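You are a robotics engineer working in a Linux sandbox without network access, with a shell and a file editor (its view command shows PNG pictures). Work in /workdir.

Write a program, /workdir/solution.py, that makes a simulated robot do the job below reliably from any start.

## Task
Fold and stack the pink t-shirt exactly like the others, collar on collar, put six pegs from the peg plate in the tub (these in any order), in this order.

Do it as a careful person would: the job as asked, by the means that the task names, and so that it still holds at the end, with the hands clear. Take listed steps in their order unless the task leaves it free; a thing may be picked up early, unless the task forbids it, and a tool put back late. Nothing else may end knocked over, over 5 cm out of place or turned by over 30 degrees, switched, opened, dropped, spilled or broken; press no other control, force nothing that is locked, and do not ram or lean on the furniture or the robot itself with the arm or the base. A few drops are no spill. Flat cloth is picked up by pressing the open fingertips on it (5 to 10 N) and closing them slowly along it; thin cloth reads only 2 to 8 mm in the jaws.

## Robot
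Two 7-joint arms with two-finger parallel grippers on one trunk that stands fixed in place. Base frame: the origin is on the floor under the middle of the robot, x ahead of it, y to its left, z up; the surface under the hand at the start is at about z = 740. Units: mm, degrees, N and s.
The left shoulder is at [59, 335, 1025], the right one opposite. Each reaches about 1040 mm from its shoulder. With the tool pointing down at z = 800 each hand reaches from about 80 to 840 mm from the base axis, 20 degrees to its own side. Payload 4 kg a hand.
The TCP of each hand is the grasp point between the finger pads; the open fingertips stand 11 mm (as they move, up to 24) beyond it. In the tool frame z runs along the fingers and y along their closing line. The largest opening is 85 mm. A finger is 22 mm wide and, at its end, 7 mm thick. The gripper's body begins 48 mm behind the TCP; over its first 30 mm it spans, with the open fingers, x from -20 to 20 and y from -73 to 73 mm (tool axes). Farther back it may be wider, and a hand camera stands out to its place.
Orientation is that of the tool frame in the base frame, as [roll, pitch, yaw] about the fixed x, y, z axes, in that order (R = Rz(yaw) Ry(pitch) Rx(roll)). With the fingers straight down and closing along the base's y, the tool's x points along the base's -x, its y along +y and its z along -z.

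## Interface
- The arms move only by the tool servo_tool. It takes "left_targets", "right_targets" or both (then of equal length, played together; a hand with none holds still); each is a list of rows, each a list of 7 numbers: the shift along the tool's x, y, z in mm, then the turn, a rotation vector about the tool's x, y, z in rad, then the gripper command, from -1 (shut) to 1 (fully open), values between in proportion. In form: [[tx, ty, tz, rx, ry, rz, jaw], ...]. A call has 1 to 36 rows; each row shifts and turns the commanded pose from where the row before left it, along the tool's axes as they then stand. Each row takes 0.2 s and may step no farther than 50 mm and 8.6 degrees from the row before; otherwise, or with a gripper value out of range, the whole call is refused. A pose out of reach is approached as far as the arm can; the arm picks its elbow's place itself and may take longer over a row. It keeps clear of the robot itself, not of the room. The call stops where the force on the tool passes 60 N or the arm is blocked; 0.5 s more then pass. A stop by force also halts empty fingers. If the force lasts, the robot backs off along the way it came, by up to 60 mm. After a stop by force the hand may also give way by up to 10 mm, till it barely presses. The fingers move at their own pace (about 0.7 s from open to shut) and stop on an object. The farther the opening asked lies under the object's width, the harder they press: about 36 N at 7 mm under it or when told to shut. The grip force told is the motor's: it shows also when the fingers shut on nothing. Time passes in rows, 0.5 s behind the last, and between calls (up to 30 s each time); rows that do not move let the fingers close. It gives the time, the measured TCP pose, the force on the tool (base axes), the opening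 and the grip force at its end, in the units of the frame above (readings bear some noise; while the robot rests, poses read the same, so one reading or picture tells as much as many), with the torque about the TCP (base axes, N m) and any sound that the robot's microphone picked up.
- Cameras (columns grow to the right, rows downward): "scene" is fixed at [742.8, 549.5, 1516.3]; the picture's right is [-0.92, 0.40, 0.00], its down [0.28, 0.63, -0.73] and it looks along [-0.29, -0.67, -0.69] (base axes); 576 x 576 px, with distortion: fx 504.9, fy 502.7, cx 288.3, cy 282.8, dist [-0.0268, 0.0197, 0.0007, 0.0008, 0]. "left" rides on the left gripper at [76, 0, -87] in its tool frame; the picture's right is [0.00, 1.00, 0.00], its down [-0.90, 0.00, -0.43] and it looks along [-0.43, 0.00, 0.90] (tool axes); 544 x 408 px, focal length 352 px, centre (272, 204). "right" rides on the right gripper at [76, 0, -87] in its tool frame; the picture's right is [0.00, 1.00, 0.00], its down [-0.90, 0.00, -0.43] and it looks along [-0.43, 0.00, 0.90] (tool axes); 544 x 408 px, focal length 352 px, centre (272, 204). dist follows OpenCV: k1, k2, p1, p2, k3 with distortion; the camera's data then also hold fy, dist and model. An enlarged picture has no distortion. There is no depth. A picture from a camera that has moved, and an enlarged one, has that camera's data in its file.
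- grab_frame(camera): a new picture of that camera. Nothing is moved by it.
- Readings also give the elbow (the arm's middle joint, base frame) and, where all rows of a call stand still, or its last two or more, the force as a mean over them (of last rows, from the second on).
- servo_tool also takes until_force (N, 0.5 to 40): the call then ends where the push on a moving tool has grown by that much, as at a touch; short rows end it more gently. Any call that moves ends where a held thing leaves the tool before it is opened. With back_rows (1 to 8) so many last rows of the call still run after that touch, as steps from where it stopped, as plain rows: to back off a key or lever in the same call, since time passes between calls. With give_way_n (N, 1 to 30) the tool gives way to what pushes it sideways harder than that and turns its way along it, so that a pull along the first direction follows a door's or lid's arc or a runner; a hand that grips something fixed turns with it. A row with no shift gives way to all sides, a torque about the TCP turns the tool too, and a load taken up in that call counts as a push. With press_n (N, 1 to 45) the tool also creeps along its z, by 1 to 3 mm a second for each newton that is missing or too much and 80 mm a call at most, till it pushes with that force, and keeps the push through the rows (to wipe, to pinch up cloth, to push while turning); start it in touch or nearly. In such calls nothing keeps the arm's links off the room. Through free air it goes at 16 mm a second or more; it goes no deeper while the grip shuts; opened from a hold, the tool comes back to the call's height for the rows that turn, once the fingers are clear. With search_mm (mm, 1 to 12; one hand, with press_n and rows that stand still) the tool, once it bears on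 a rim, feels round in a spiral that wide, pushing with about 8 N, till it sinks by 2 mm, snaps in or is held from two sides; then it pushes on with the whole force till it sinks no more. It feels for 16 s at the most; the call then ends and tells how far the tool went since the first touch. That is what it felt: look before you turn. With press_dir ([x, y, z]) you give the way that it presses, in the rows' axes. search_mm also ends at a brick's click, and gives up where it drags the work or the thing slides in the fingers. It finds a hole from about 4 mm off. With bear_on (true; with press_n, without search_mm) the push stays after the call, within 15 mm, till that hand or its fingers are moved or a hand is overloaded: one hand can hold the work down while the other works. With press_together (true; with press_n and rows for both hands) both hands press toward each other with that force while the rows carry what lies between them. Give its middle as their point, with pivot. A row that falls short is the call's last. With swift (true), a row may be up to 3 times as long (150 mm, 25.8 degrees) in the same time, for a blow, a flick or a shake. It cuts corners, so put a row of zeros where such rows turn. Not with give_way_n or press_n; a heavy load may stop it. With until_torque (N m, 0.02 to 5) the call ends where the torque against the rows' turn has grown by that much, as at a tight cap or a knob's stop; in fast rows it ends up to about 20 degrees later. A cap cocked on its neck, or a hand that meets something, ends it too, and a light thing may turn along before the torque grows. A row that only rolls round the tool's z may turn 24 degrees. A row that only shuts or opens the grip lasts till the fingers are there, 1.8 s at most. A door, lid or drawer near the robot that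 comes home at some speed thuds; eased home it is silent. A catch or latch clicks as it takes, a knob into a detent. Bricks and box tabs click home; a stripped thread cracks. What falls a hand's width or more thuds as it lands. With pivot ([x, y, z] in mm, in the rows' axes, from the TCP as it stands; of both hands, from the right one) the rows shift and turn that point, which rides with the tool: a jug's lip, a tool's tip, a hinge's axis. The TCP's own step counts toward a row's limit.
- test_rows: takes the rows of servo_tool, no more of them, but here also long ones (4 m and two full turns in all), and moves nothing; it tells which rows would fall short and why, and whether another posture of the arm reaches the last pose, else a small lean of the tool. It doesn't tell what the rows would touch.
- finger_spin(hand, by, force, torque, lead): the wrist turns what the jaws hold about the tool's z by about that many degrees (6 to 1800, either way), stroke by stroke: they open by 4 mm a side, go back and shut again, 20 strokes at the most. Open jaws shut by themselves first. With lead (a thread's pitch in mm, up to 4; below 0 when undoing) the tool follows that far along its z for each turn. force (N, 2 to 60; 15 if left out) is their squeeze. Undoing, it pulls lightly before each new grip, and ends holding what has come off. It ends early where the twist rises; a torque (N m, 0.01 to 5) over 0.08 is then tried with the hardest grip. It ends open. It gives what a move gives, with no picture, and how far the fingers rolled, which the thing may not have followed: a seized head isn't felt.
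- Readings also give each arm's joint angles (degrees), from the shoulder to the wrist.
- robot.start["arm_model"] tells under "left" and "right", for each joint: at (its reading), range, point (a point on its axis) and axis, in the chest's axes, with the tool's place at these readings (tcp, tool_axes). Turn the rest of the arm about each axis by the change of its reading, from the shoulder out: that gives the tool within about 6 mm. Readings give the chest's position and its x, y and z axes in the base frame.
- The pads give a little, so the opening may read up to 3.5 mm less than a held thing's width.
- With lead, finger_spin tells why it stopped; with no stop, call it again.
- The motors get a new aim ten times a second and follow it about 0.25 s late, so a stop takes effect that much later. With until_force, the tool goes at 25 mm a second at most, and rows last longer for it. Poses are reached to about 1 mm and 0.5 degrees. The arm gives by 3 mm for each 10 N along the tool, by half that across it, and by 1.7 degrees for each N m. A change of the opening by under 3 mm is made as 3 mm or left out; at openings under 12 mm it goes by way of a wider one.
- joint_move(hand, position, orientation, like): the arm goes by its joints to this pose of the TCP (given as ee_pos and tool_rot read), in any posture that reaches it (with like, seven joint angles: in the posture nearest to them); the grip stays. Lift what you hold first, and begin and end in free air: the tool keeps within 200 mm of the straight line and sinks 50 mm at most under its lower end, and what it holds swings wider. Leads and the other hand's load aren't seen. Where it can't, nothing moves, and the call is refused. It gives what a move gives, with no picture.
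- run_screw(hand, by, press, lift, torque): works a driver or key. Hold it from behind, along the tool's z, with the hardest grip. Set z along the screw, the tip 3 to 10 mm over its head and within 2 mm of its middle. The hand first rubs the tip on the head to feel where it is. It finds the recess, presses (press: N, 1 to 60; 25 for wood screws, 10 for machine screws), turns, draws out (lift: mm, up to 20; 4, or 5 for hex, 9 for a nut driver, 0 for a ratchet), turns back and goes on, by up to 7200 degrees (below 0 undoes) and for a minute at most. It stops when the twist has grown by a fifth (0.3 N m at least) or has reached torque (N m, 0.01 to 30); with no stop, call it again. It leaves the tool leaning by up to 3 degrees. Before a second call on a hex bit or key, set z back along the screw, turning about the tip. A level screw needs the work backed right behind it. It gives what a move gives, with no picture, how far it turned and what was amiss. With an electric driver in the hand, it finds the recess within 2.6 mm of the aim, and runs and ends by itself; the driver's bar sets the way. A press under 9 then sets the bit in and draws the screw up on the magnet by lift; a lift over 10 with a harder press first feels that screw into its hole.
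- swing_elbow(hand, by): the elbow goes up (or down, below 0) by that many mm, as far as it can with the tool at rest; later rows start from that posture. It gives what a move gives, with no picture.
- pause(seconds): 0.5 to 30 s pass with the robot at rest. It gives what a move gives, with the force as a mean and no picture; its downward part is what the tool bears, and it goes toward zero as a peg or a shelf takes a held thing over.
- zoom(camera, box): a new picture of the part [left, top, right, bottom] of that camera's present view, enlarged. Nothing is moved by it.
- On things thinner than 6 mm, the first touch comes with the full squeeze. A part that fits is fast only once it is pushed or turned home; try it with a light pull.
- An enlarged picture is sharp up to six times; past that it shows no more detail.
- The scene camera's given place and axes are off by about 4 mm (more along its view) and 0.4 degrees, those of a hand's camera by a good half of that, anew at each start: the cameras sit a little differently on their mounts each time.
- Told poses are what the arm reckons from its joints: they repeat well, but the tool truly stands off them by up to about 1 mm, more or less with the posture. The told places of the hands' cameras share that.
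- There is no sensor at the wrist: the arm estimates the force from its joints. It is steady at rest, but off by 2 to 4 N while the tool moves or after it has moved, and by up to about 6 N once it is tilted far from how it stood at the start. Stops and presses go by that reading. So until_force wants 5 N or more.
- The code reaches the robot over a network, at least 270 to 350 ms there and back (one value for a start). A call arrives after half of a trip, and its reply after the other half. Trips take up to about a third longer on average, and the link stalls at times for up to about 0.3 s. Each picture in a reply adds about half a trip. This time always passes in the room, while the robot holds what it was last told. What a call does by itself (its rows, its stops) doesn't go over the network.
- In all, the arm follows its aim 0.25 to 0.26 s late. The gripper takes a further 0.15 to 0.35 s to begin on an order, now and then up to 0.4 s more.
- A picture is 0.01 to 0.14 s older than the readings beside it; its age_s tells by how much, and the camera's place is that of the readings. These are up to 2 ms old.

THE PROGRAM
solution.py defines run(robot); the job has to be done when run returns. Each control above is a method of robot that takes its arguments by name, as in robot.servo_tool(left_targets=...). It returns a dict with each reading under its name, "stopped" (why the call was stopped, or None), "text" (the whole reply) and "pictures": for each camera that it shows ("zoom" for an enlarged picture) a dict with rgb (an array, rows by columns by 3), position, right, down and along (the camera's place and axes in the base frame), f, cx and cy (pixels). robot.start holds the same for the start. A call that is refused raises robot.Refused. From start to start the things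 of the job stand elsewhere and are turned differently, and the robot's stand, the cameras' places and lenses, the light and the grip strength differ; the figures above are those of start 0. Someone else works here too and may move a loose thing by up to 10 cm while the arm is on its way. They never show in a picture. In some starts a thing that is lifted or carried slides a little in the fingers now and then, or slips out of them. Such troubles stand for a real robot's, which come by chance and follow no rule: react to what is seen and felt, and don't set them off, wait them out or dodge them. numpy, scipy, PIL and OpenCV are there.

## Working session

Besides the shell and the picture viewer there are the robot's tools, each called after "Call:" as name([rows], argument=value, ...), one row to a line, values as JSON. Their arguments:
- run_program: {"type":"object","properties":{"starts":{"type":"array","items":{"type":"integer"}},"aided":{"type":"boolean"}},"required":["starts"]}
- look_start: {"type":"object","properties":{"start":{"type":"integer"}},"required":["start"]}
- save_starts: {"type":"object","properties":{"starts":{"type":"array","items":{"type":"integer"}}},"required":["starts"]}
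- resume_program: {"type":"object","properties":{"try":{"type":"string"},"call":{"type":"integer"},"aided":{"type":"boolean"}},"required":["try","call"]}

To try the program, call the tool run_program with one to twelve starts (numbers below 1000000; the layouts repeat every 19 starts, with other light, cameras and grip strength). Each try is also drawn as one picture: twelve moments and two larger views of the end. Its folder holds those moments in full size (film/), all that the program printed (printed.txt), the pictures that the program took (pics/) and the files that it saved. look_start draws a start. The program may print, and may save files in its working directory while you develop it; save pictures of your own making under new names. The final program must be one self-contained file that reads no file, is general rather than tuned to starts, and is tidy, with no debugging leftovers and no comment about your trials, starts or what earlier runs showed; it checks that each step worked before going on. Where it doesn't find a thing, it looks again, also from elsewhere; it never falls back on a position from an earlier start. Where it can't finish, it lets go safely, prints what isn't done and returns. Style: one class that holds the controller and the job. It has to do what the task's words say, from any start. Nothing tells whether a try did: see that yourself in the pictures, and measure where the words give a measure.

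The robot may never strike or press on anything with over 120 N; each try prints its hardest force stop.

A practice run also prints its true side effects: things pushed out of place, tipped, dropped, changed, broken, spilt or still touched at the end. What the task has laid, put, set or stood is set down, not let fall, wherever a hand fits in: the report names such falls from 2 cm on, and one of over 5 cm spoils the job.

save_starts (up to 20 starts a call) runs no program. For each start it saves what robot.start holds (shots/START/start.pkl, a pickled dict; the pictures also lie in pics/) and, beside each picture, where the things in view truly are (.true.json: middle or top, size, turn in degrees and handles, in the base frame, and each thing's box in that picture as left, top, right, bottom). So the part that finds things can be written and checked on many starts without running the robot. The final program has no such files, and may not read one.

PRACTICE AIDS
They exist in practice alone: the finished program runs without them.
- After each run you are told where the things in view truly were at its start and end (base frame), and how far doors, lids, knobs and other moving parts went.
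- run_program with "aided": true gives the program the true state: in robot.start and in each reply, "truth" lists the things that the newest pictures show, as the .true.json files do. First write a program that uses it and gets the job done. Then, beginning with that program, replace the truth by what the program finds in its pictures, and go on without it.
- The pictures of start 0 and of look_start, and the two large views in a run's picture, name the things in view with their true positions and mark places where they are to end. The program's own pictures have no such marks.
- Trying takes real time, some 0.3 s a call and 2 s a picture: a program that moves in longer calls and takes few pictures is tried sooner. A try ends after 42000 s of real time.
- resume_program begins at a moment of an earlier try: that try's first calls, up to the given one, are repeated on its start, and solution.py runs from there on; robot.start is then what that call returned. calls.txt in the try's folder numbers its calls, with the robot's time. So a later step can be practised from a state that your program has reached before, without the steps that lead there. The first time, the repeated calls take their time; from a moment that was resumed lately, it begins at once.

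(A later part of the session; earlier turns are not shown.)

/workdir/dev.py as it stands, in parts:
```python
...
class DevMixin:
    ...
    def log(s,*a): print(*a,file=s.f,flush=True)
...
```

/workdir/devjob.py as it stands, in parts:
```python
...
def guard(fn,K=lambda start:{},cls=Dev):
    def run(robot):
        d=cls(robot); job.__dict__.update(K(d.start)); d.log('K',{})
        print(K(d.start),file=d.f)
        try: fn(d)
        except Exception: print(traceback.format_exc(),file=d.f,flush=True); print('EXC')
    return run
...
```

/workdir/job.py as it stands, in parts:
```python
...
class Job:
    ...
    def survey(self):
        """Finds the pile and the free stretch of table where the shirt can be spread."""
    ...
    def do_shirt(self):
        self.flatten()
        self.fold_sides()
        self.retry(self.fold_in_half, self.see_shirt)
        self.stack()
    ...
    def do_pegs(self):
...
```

```bash
cd /workdir; grep -l -i "slipped" runs/*/log.txt; grep -h -o "held thing[^;]*" runs/*/log.txt | sort | uniq -c; ls runs/017_start191; cat runs/017_start191/log.txt | cut -c1-170 | head -150
```

```text
      8 held thing left the tool
calls.txt
film
film.png
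log.txt
p00_survey.pkl
p01_survey.pkl
p02_survey.pkl
p03_survey.pkl
p04_survey.pkl
p05_survey.pkl
p06_draw_out_heap.pkl
p07_see_shirt.pkl
p08_see_shirt.pkl
p09_see_shirt.pkl
p10_retry.pkl
p11_retry.pkl
p12_stack.pkl
p13_stack.pkl
p14_stack.pkl
p15_stack.pkl
p16_stack.pkl
p17_stack.pkl
p18_stack.pkl
p19_do_pegs.pkl
p20_do_pegs.pkl
p21_do_pegs.pkl
p22_do_pegs.pkl
p23_do_pegs.pkl
p24_do_pegs.pkl
p25_do_pegs.pkl
p26_do_pegs.pkl
p27_do_pegs.pkl
p28_do_pegs.pkl
p29_do_pegs.pkl
p30_do_pegs.pkl
p31_do_pegs.pkl
p32_do_pegs.pkl
p33_do_pegs.pkl
p34_do_pegs.pkl
pics
printed.txt
solution.py
> K {}
{'hem': [(-15, 470, 30), (-15, 428, 45), (25, 403, 45), (45, 350, 45), (205, 156, 25), (380, 36, 0), (420, 8, 0)], 'both': 1, 'taper': 14, 'tcomb': 20, 'top': 40, 'tbias'
  1   12 t  7.5 jo survey.swing         |l 479 400 1309 F 1 -2 0 o85.2 J -28 -9 -12 18 
  2   34 t 17.3 jo survey.swing         |r 479 -200 1310 F -3 0 1 o85.2 J 8 -18 15 -26 
  3 PIC p00_survey C 844 -64 741, 771 -69 741, 719 36 741, 817 -144 741, 682 -39 745, 765 -65 772 top851 open0.21
  4 PIC p01_survey C 844 -64 741, 771 -69 741, 719 36 741, 817 -144 741, 682 -39 745, 765 -65 772 top851 open0.21
  5   46 t 22.8 se survey.see_pile.alone |l 432 260 1153 F 2 -2 1 o85.2 J -19 -29 1 -10 |r 378 -641 1115 F -1 -2 1 o85.2 J -18 49 -30 73 
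  6 PIC p02_survey C 844 -64 741, 771 -69 741, 719 36 741, 817 -144 741, 682 -39 745, 765 -65 772 top851 open0.21
  7   50 t 24.9 se survey.see_pile.alone |l 432 260 1153 F 2 -2 0 o85.2 J -19 -29 1 -10 |r 367 -699 1114 F -2 -1 0 o85.2 J -28 50 -37 82 
  8 PIC p03_survey C 844 -64 741, 771 -69 741, 719 36 741, 817 -144 741, 682 -39 745, 765 -65 772 top851 open0.21
  9   61 t 30.1 se survey.alone         |l 432 260 1153 F 1 -2 0 o85.2 J -19 -29 1 -10 |r 433 -311 1307 F -4 -1 0 o0.0 J 8 3 2 -4 
 10 PIC p04_survey C 844 -64 741, 771 -69 741, 719 36 741, 817 -144 741, 682 -39 745, 765 -65 772 top851 open0.21
 11   67 t 33.2 se survey.alone         |l 432 260 1153 F 1 -2 0 o85.2 J -19 -29 1 -10 |r 432 -311 1307 F -4 -1 0 o84.9 J 8 3 3 -4 
 12 PIC p05_survey C 844 -64 741, 771 -69 741, 719 36 741, 817 -144 741, 682 -39 745, 765 -65 772 top851 open0.21
> plan [684 -332 180] right pile [432 -700 -7]
 13   77 t 37.6 se draw_out_.alone      |l 431 438 1153 F 0 -2 0 o85.2 J -30 -6 -9 25 |r 688 -62 1103 F -2 -2 2 o85.2 J 27 -4 15 -31 
 14 PIC p06_draw_out_heap C 844 -64 741, 771 -69 741, 719 36 741, 817 -144 741, 682 -39 745, 765 -65 772 top851 open0.21
> heap [764 -59]
 15  325 t 46.4 se draw_out_            |r 763 -59 825 F -3 -1 2 o6.3 J 17 -7 18 -15 
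 16  449 t 49.1 se draw_out_            |r 705 -64 1131 F -2 -2 1 o6.3 J 15 -14 12 -8 
 17  649 t 54.6 se draw_out_.trail      |r 368 -297 1104 F -2 -2 -2 o4.8 J 9 3 0 -96 
 18  775 t 58.2 se draw_out_.trail      |r 649 -297 811 F -6 1 -1 o4.8 J 5 4 -3 -91 
 19  845 t 60.6 se draw_out_.trail.let_go |r 649 -297 871 F -2 -1 -3 o69.9 J 5 4 -3 -91 
 20  858 t 65.8 se see_shirt.alone      |l 431 260 1153 F 0 -1 0 o85.2 J -17 -27 1 -11 |r 408 -331 1307 F 0 1 1 o85.2 J -4 -2 -1 1 
 21 PIC p07_see_shirt C 500 -318 752, 558 -281 743, 422 -209 755, 468 -389 741, 441 -255 752, 548 -287 761 top810 open0.3
> sleeve [431 -193] -53
> sleeve [468 -408] 77
 22  872 t 71.0 se retry.spread_by.pinch |l 439 -207 850 F 0 -2 1 o39.9 J 38 -26 8 -91 |r 470 -392 850 F -3 -1 -3 o39.9 J -9 1 -2 -2 
 23  941 t 75.2 se retry.spread_by.pinch |l 438 -207 787 F 0 -1 0 o39.9 J 38 -27 10 -91 |r 469 -391 787 F -2 -1 0 o39.9 J -9 1 -2 -2 
 24 1069 t 78.4 se retry.spread_by.pinch |l 446 -217 773 F 1 -2 12 o2.7 J 38 -26 9 -90 |r 474 -382 769 F -1 2 13 o4.5 J -8 1 -3 -3 
 25 1189 t 81.6 se retry.spread_by.lay_with_ |l 562 -130 1181 F 0 -2 0 o2.7 J 47 -14 31 -90 |r 562 -531 1182 F -2 0 2 o4.5 J -29 2 -17 21 
 26 1300 t 85.7 se retry.spread_by.lay_with_ |l 269 -187 778 F 2 -2 1 o2.7 J 56 -21 22 -121 |r 270 -476 778 F -1 -1 -1 o4.5 J -22 13 -14 35 
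 27 1354 t 88.7 se retry.spread_by.lay_with_.let_go |l 258 -186 838 F 2 -2 0 o39.6 J 56 -24 20 -121 |r 259 -476 838 F 0 -2 -3 o40.5 J -16 21 -7 30 
 28 1364 t 93.4 se see_shirt.alone      |l 432 260 1153 F 1 -2 -1 o84.9 J 4 -10 4 -14 |r 408 -332 1308 F -2 -1 0 o85.2 J 2 2 0 0 
 29 PIC p08_see_shirt C 605 -508 743, 620 -189 747, 256 -172 746, 270 -490 751, 313 -315 742, 418 -336 749 top794 open0.71
> hem [142 64] -140
> hem [-169 79] 138
 30 1379 t 99.5 se retry.turn_over.pinch |l 608 -202 849 F 0 -2 1 o39.6 J 38 -19 20 -6 |r 594 -490 848 F -2 -2 -1 o39.9 J -6 21 -17 -106 
 31 1388 t102.9 se retry.turn_over.pinch |l 609 -202 785 F 0 -2 2 o39.6 J 38 -18 20 -7 |r 593 -491 784 F -2 0 2 o39.9 J -6 19 -19 -104 
 32 1442 t105.6 se retry.turn_over.pinch |l 603 -210 768 F 0 0 6 o2.7 J 39 -18 20 -8 |r 588 -484 766 F -4 2 8 o3.6 J -6 19 -20 -103 
 33 1576 t111.0 se retry.turn_over.lay_with_ |l 682 -182 1226 F 0 -2 -1 o2.7 J 38 -27 44 80 |r 686 -474 1232 F -2 0 2 o3.6 J -17 1 -9 -29 
 34 1684 t116.1 se retry.turn_over.lay_with_ |l 263 -189 774 F 2 -2 0 o2.7 J 52 -31 32 44 |r 266 -475 772 F -1 1 -1 o3.6 J -33 5 -11 3 
 35 1726 t118.6 se retry.turn_over.lay_with_.let_go |l 251 -189 833 F 0 -2 1 o39.6 J 52 -33 29 44 |r 253 -475 832 F -2 -2 -2 o40.5 J -30 10 -7 1 
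 36 1739 t124.6 se see_shirt.alone      |l 432 260 1152 F 0 -2 0 o85.2 J 13 -1 5 -15 |r 408 -332 1307 F -2 1 0 o84.9 J -9 -6 -2 2 
 37 PIC p09_see_shirt C 259 -459 750, 255 -192 750, 593 -120 758, 561 -541 751, 663 -336 742, 464 -334 745 top765 open0.93
> fit [-10 -6 -3] 7
 38 1753 t130.3 se retry.<lambda>.fold_side.pinch |l 264 -186 848 F 1 0 2 o40.5 J 24 -46 -26 69 |r 582 -149 848 F 0 -1 0 o40.5 J 11 -14 12 -36 
 39 1767 t133.9 se retry.<lambda>.fold_side.pinch |l 263 -187 785 F 0 0 1 o40.5 J 24 -47 -21 72 |r 582 -149 784 F 0 -1 1 o40.5 J 12 -12 13 -37 
 40 1835 t137.2 se retry.<lambda>.fold_side.pinch |l 280 -188 767 F -2 0 12 o5.1 J 22 -46 -17 72 |r 581 -166 767 F -1 -1 9 o6.9 J 11 -12 13 -36 
> held right 168 103 [-8 0.00 -0.00] end [-8 2 45] line 84
> held left 118 397 [-93 -2 -42] end [-93 -2 -45] line 73
 41 1942 t140.8 se retry.<lambda>.fold_side |l 278 -276 772 F 0 -1 4 o4.8 J 32 -44 -22 72 |r 570 -350 775 F -5 -1 1 o4.5 J -47 -42 -4 17 
 42 2007 t143.9 se retry.<lambda>.fold_side.let_go |l 278 -287 831 F -1 -1 0 o27.9 J 35 -40 -27 70 |r 570 -363 835 F -2 0 -2 o27.6 J -49 -43 -6 15 
 43 2018 t149.6 se retry.<lambda>.fold_side.track.see_shirt.alone |l 433 260 1152 F 1 -1 -1 o85.2 J 31 15 7 -17 |r 408 -332 1307 F -3 -2 1 o85.2 J -72 -45 -20 19 
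 44 PIC p10_retry C 257 -461 749, 263 -287 760, 578 -319 771, 561 -541 751, 661 -334 742, 461 -361 747 top773 open0.7
> track [-2 2 0.34]
> edges [89 89 89 87 60]
 45 2033 t156.1 se retry.<lambda>.fold_side.pinch |l 256 -444 848 F 1 -1 0 o39.9 J 60 -21 -1 27 |r 562 -544 849 F -2 -2 -2 o40.5 J -45 -42 36 1 
 46 2048 t159.5 se retry.<lambda>.fold_side.pinch |l 256 -443 785 F 0 -1 2 o39.9 J 60 -22 0 29 |r 562 -545 785 F -2 -1 -1 o40.5 J -44 -38 38 -1 
 47 2116 t162.8 se retry.<lambda>.fold_side.pinch |l 276 -445 768 F 0 0 6 o3.9 J 57 -24 2 31 |r 562 -527 767 F 1 1 8 o3.9 J -42 -38 40 -5 
> held right -193 103 [4 0.00 0.00] end [4 -0.91 -24] line 85
> held left -139 393 [-92 -2 -42] end [-92 -2 -45] line 74
 48 2232 t167.3 se retry.<lambda>.fold_side |l 278 -314 779 F 0 -2 2 o3.9 J 42 -32 6 35 |r 570 -300 789 F -2 -2 -2 o3.9 J 2 -27 48 -46 
 49 2296 t169.5 se retry.<lambda>.fold_side.let_go |l 279 -301 839 F 0 -1 0 o27.9 J 40 -34 5 33 |r 570 -288 849 F -2 -1 -1 o27.9 J 1 -30 46 -43 
 50 2315 t175.3 se retry.<lambda>.fold_side.track.see_shirt.alone |l 432 260 1152 F 1 -2 1 o85.2 J 9 -5 4 -14 |r 409 -332 1307 F -2 -2 -1 o85.2 J -36 -26 -8 8 
 51 PIC p11_retry C 268 -334 770, 260 -284 759, 564 -320 761, 563 -297 765, 646 -348 742, 456 -319 751 top781 open0.41
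> track [-13 -10 -4]
> edges [93 84 72 58 51]
 52 2329 t181.4 se retry.fold_in_h.pinch_nea.pinch |l 312 -239 850 F 0 0 0 o40.5 J 38 -31 8 33 |r 282 -369 848 F -3 0 0 o39.9 J -40 4 -36 159 
 53 2349 t184.8 se retry.fold_in_h.pinch_nea.pinch |l 311 -239 787 F 1 -1 3 o40.5 J 40 -29 10 34 |r 282 -369 785 F -3 -1 0 o39.9 J -49 -7 -41 166 
 54 2425 t188.0 se retry.fold_in_h.pinch_nea.pinch |l 322 -240 768 F 1 -1 7 o2.4 J 39 -28 11 35 |r 290 -371 766 F -4 -2 18 o3.3 J -56 -17 -34 158 
> half [[56 349] [-54 364]] 0.99 draw 0
 55 2542 t192.2 se retry.fold_in_h      |l 581 -270 783 F -1 0 1 o2.1 J 39 -15 20 37 |r 566 -403 783 F -3 1 3 o2.7 J -54 -36 -40 154 
 56 2622 t194.9 se retry.fold_in_h.let_go |l 618 -274 842 F 1 0 1 o33.9 J 36 -21 19 41 |r 603 -407 843 F -2 -3 0 o33.9 J -47 -30 -38 144 
 57 2659 t199.7 se stack.see_pile.alone |l 433 260 1153 F 1 -2 1 o85.2 J 16 2 5 -15 |r 365 -700 1114 F -3 0 0 o85.2 J -60 6 -25 71 
 58 PIC p12_stack C 572 -389 771, 533 -301 797, 567 -322 758, 567 -298 754, 646 -346 742, 530 -332 758 top807 open0.24
 59 2671 t203.3 se stack.see_packe.see_shirt.alone |l 433 260 1153 F -1 -1 -1 o85.2 J 16 2 5 -15 |r 408 -331 1308 F -1 -1 0 o85.2 J -39 -28 -8 8 
 60 PIC p13_stack C 572 -389 771, 533 -301 797, 567 -322 758, 567 -298 754, 646 -346 742, 530 -332 758 top807 open0.24
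> packet [552 -329 166] [180 214] in frame [-92 2] [90 224]
> tray plans [30 31 39]
> tray [439 -696 -9] [408 -600 -9] [408 -600 -170] [396 -564 -170] grip right [-78 90 0 -12] 11
 61 2692 t209.7 se stack.slide_tra.alone |l 433 260 1153 F 0 -1 0 o85.2 J 16 2 5 -15 |r 589 -643 930 F -1 1 -2 o25.5 J -34 -24 24 103 
 62 2698 t211.6 se stack.slide_tra      |r 589 -643 790 F -4 0 -1 o25.5 J -36 -23 24 99 
 63 2703 t213.3 se stack.slide_tra      |r 589 -643 770 F -3 -2 -2 o25.5 J -36 -22 24 99 
 64 2717 t215.8 se stack.slide_tra      |r 587 -642 770 F -2 -3 0 o4.8 J -36 -22 25 99 
 65 2773 t223.9 se stack.slide_tra      |r 423 -756 770 F 0 0 3 o4.8 J -60 -9 -3 32 
 66 2805 t228.4 se stack.slide_tra      |r 272 -664 770 F -1 -4 2 o4.8 J -70 -4 -25 9 
 67 2815 t230.6 se stack.slide_tra      |r 268 -664 880 F 0 -2 0 o20.1 J -68 0 -18 0 
 68 2831 t234.9 se stack.see_pile.alone |l 433 260 1153 F 2 -1 0 o85.2 J 16 2 5 -15 |r 333 -558 1115 F -3 0 0 o85.2 J -66 -7 -24 65 
 69 PIC p14_stack C 572 -389 771, 533 -301 797, 567 -322 758, 567 -298 754, 646 -346 742, 530 -332 758 top807 open0.24
 70 2841 t238.0 se stack.retry.<lambda>.see_packe.see_shirt.alone |l 433 260 1153 F 1 -1 0 o85.2 J 16 2 5 -15 |r 407 -332 1308 F -1 -2 1 o85.2 J -64 -42 -16 16 
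 71 PIC p15_stack C 572 -389 771, 533 -301 797, 567 -322 758, 567 -298 754, 646 -346 742, 530 -332 758 top807 open0.24
> packet [549 -331 169] [180 215] in frame [-92 2] [91 224]
 72 2865 t244.2 se stack.retry.<lambda>.transfer.pinch_nea.pinch |l 488 -253 849 F -1 -1 1 o39.9 J 32 -27 -3 60 |r 449 -374 851 F -3 -1 1 o40.5 J -46 -38 7 -95 
 73 2932 t247.6 se stack.retry.<lambda>.transfer.pinch_nea.pinch |l 487 -253 786 F 0 -1 2 o39.9 J 32 -27 -2 62 |r 449 -374 788 F -2 -1 0 o40.5 J -42 -34 12 -97 
 74 3142 t251.8 se stack.retry.<lambda>.transfer.pinch_nea.pinch |l 500 -256 773 F 1 -1 12 o7.2 J 31 -27 -2 64 |r 460 -377 772 F -2 0 16 o7.5 J -41 -32 13 -96 
> transfer [[53 67] [-56 82]] turn 22
 75 3401 t257.8 se stack.retry.<lambda>.transfer |l 245 -517 1048 F 0 -2 0 o6.3 J 76 -8 9 -2 |r 254 -648 1056 F -2 1 -1 o6.9 J -89 -42 9 -32 
 76 PIC p16_stack C 261 -648 867, 298 -533 849, 247 -582 915, 271 -551 901, 229 -585 839, 254 -593 955 top1057 open0.09
 77 3582 t262.0 se stack.retry.<lambda>.transfer |l 489 -467 814 F -1 -3 3 o6.3 J 41 -44 -8 52 |r 508 -600 822 F -2 2 -2 o6.9 J -34 -25 26 -61 
 78 3678 t266.7 se stack.retry.<lambda>.transfer.let_go |l 514 -448 873 F 1 0 1 o32.4 J 38 -43 -8 49 |r 531 -608 858 F -3 -2 -3 o31.5 J -26 6 3 -50  right hand o:row 6 (r
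 79 3697 t272.6 se stack.see_stack.alone |l 432 258 1154 F 0 -2 0 o85.2 J 8 -6 5 -15 |r 334 -557 1113 F -2 -1 -1 o84.9 J -59 -1 -23 64 
 80 PIC p17_stack C 357 -619 788, 332 -508 787, 365 -555 806, 375 -525 792, 315 -550 791, 424 -557 805 top835 open0.24
> tray moved [0.26 -0.09 -0.01]
> stacked [401 -558 -169] [[-5 18] [-1.46 -20]] fill 0.84
> tray [397 -563 -171] [408 -600 -170] [408 -600 -9] [439 -696 -9] grip right [-78 90 0 -12] 11
 81 3713 t277.6 se stack.retry.<lambda>.slide_tra.alone |l 431 260 1154 F 0 -2 -1 o85.2 J 8 -6 5 -15 |r 270 -661 927 F -2 0 0 o26.4 J -61 7 -18 -1 
 82 3719 t279.4 se stack.retry.<lambda>.slide_tra |r 270 -662 787 F -1 -1 1 o26.4 J -67 0 -29 12 
 83 3725 t281.1 se stack.retry.<lambda>.slide_tra |r 271 -662 767 F -2 -1 1 o26.4 J -68 -2 -30 14 
 84 3740 t282.9 se stack.retry.<lambda>.slide_tra |r 272 -662 768 F -1 -2 2 o5.1 J -67 -1 -30 13 
 85 3796 t291.0 se stack.retry.<lambda>.slide_tra |r 555 -660 768 F -3 -2 0 o5.1 J -40 -13 9 69 
 86 3828 t295.6 se stack.retry.<lambda>.slide_tra |r 589 -640 768 F -5 2 5 o5.1 J -35 -19 21 100 
 87 3846 t297.7 se stack.retry.<lambda>.slide_tra |r 592 -642 877 F -2 -1 -1 o20.1 J -34 -19 20 103 
 88 3857 t301.8 se stack.see_stack.alone |l 431 260 1154 F 1 -1 1 o85.2 J 8 -6 5 -15 |r 366 -698 1113 F -2 0 0 o84.9 J -75 -14 -20 67 
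 89 PIC p18_stack C 496 -655 787, 484 -768 787, 468 -712 806, 448 -738 792, 513 -734 791, 413 -692 805 top835 open0.24
> tray moved [3 3 -0.40]
> stacked [436 -695 -8] [[-4 16] [-3 -23]] fill 0.85
 90 3873 t308.0 se do_pegs.see_tub.alone |l 432 485 1154 F 0 -2 0 o85.2 J -8 22 -9 31 |r 516 -14 1220 F -2 -1 0 o85.2 J -106 -107 -26 -16 
 91 3894 t317.1 jo do_pegs.see_tub.straighte.swing |r 517 -14 1223 F -2 -1 1 o84.9 J 58 26 5 -35 
 92 PIC p19_do_pegs 
 93 3902 t320.7 se do_pegs.alone        |l 432 513 1154 F 1 -2 0 o85.2 J -11 24 -12 36 |r 308 14 1152 F -2 -1 1 o84.9 J 85 16 22 -72 
 94 PIC p20_do_pegs 
> pegs 6 right
 95 3910 t324.6 se do_pegs.take_peg     |r 413 -76 893 F 0 -1 -2 o31.2 J 48 17 -10 -5 
 96 PIC p21_do_pegs 
> peg [411 -77 21] 2
 97 3913 t326.5 se do_pegs.take_peg     |r 412 -76 799 F 0 0 0 o31.2 J 46 15 -15 -1 
 98 3918 t328.4 se do_pegs.take_peg     |r 411 -76 773 F -1 -1 0 o31.2 J 45 14 -16 0 
 99 3923 t329.9 se do_pegs.take_peg     |r 410 -76 772 F 0 -2 -1 o17.1 J 45 14 -16 0 
100 3931 t332.4 se do_pegs.take_peg     |r 411 -77 896 F -2 0 -1 o17.1 J 48 18 -10 -5 
101 3936 t334.1 se do_pegs.put_peg      |r 591 -15 917 F -2 -1 0 o17.1 J 40 23 -18 -24 
102 PIC p22_do_pegs 
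> tub [592 -14] 1.30 layer 0
103 3944 t336.5 se do_pegs.put_peg      |r 591 -23 809 F -2 0 1 o17.1 J 40 21 -19 -22 
104 3952 t339.3 se do_pegs.put_peg      |r 591 -24 781 F 0 -2 -2 o17.1 J 39 20 -20 -21 
105 3959 t342.9 se do_pegs.put_peg      |r 591 -23 910 F -2 0 -1 o24.0 J 40 23 -18 -24 
106 3964 t345.4 se do_pegs.take_peg     |r 395 -43 892 F -1 -1 0 o31.2 J 54 19 -11 -15 
107 PIC p23_do_pegs 
> peg [391 -42 16] 4
108 3970 t348.1 se do_pegs.take_peg     |r 391 -42 798 F -2 0 -1 o31.2 J 51 15 -15 -11 
109 3975 t350.3 se do_pegs.take_peg     |r 392 -41 777 F -2 1 -2 o31.2 J 50 14 -16 -10 stopped in row 3 (right hand): the force on the tool changed by as much as was aske
110 3982 t352.5 se do_pegs.take_peg     |r 391 -42 777 F -2 0 -2 o17.7 J 50 14 -16 -10 
111 3989 t355.1 se do_pegs.take_peg     |r 390 -42 901 F -2 -1 -2 o17.7 J 53 18 -10 -15 
112 3994 t357.0 se do_pegs.put_peg      |r 590 -14 920 F -1 -1 0 o17.1 J 40 23 -17 -24 
113 PIC p24_do_pegs 
> tub [592 -17] 4 layer 0
114 4001 t360.1 se do_pegs.put_peg      |r 592 -6 810 F -1 -1 0 o17.1 J 40 20 -19 -23 
115 4006 t362.1 se do_pegs.put_peg      |r 592 -6 785 F -2 -1 2 o17.1 J 40 20 -19 -23 
116 4016 t365.7 se do_pegs.put_peg      |r 591 -6 911 F -2 -2 0 o24.9 J 40 21 -16 -26 
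117 4020 t368.5 se do_pegs.take_peg     |r 390 -4 894 F -5 0 -1 o30.9 J 56 17 -10 -17 
```

```bash
cd /workdir; cat > solution.py <<'E'
import sys; sys.path.insert(0,'/workdir'); from devjob import *
def go(d): d.survey(); d.log('plan',d.plan,d.folder,'pile',d.pile); d.do_shirt(); d.do_pegs()
run=guard(go,lambda s:{'HEM_COMB':25 if s%19 in (1,3,5,8,15) else 0})
E
timeout 550 python3 fake.py 0 2>&1 | tail; grep -v " se \| jo " /tmp/fake_start0/log.txt | cut -c1-150 | tail -50
```

```text
  STRAIN left [ 417. -815.  843.] 909 ['stack', 'transfer', 'let_go']
  STRAIN left [ 416. -817.  866.] 907 ['stack', 'transfer', 'let_go']
  STRAIN left [ 416. -817.  893.] 903 ['stack', 'see_stack', 'alone']
  STRAIN left [ 416. -817.  920.] 901 ['stack', 'see_stack', 'alone']
  STRAIN left [ 416. -770.  930.] 857 ['stack', 'see_stack', 'alone']
  STRAIN left [ 417. -723.  940.] 815 ['stack', 'see_stack', 'alone']
  STRAIN left [ 418. -677.  950.] 775 ['stack', 'see_stack', 'alone']
  STRAIN left [ 418. -630.  960.] 737 ['stack', 'see_stack', 'alone']
EXC
0 259
> hem width 307
> spread 284 [0.00 0.00 0.00] [0.00 0.00 0.00]
 50 PIC p10_see_shirt 
> fit [-4 -0.62 -3] 5 5 7
> hem tip [144 420] -76 held 111 410
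 58 PIC p11_fold_hem_corner 
> track [0.85 -2 -0.34]
> edges [79 80 78 99 133]
> sleeve tip [74 26] held 43 32 line 86
 66 PIC p12_fold_sleeve 
> track [-11 8 3]
> edges [82 82 83 81 78]
> hem tip [-156 425] 45 held -132 401
 74 PIC p13_fold_hem_corner 
> track [0.00 0.00 0.00]
> edges [84 84 82 102 139]
> sleeve tip [-84 56] held -53 62 line 89
 82 PIC p14_fold_sleeve 
> track [-0.86 -2 -0.76]
> edges [84 85 82 80 81]
> half [[47 424] [-51 419]] [[48 64] [-50 64]] draw 0
 90 PIC p15_stack 
 93 PIC p16_stack 
> packet [626 -315 174] [181 222] in frame [-89 -8] [93 222]
> tray plans [27 30 39]
> tray [486 -731 26] [444 -636 26] [444 -636 -180] [396 -528 -180] grip right [-78 90 0 -12] 57
104 PIC p17_stack 
107 PIC p18_stack 
110 PIC p19_stack 
> packet [626 -315 174] [181 222] in frame [-89 -8] [93 222]
> transfer [[58 95] [-59 95]] turn -146
> laid {l[-62 27 -69] r[-62 37 -10]}
120 PIC p20_stack 
Traceback (most recent call last):
  File "/workdir/devjob.py", line 50, in run
    try: fn(d)
         ~~^^^
  File "/workdir/solution.py", line 2, in go
    def go(d): d.survey(); d.log('plan',d.plan,d.folder,'pile',d.pile); d.do_shirt(); d.do_pegs()
                                                                        ~~~~~~~~~~^^
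  File "/workdir/job.py", line 993, in do_shirt
    self.stack()
    ~~~~~~~~~~^^
  File "/workdir/job.py", line 985, in stack
    self.see_stack()
    ~~~~~~~~~~~~~~^^
  File "/workdir/job.py", line 967, in see_stack
    raise Mishap("the shirt is not on the pile")
job.Mishap: the shirt is not on the pile
```

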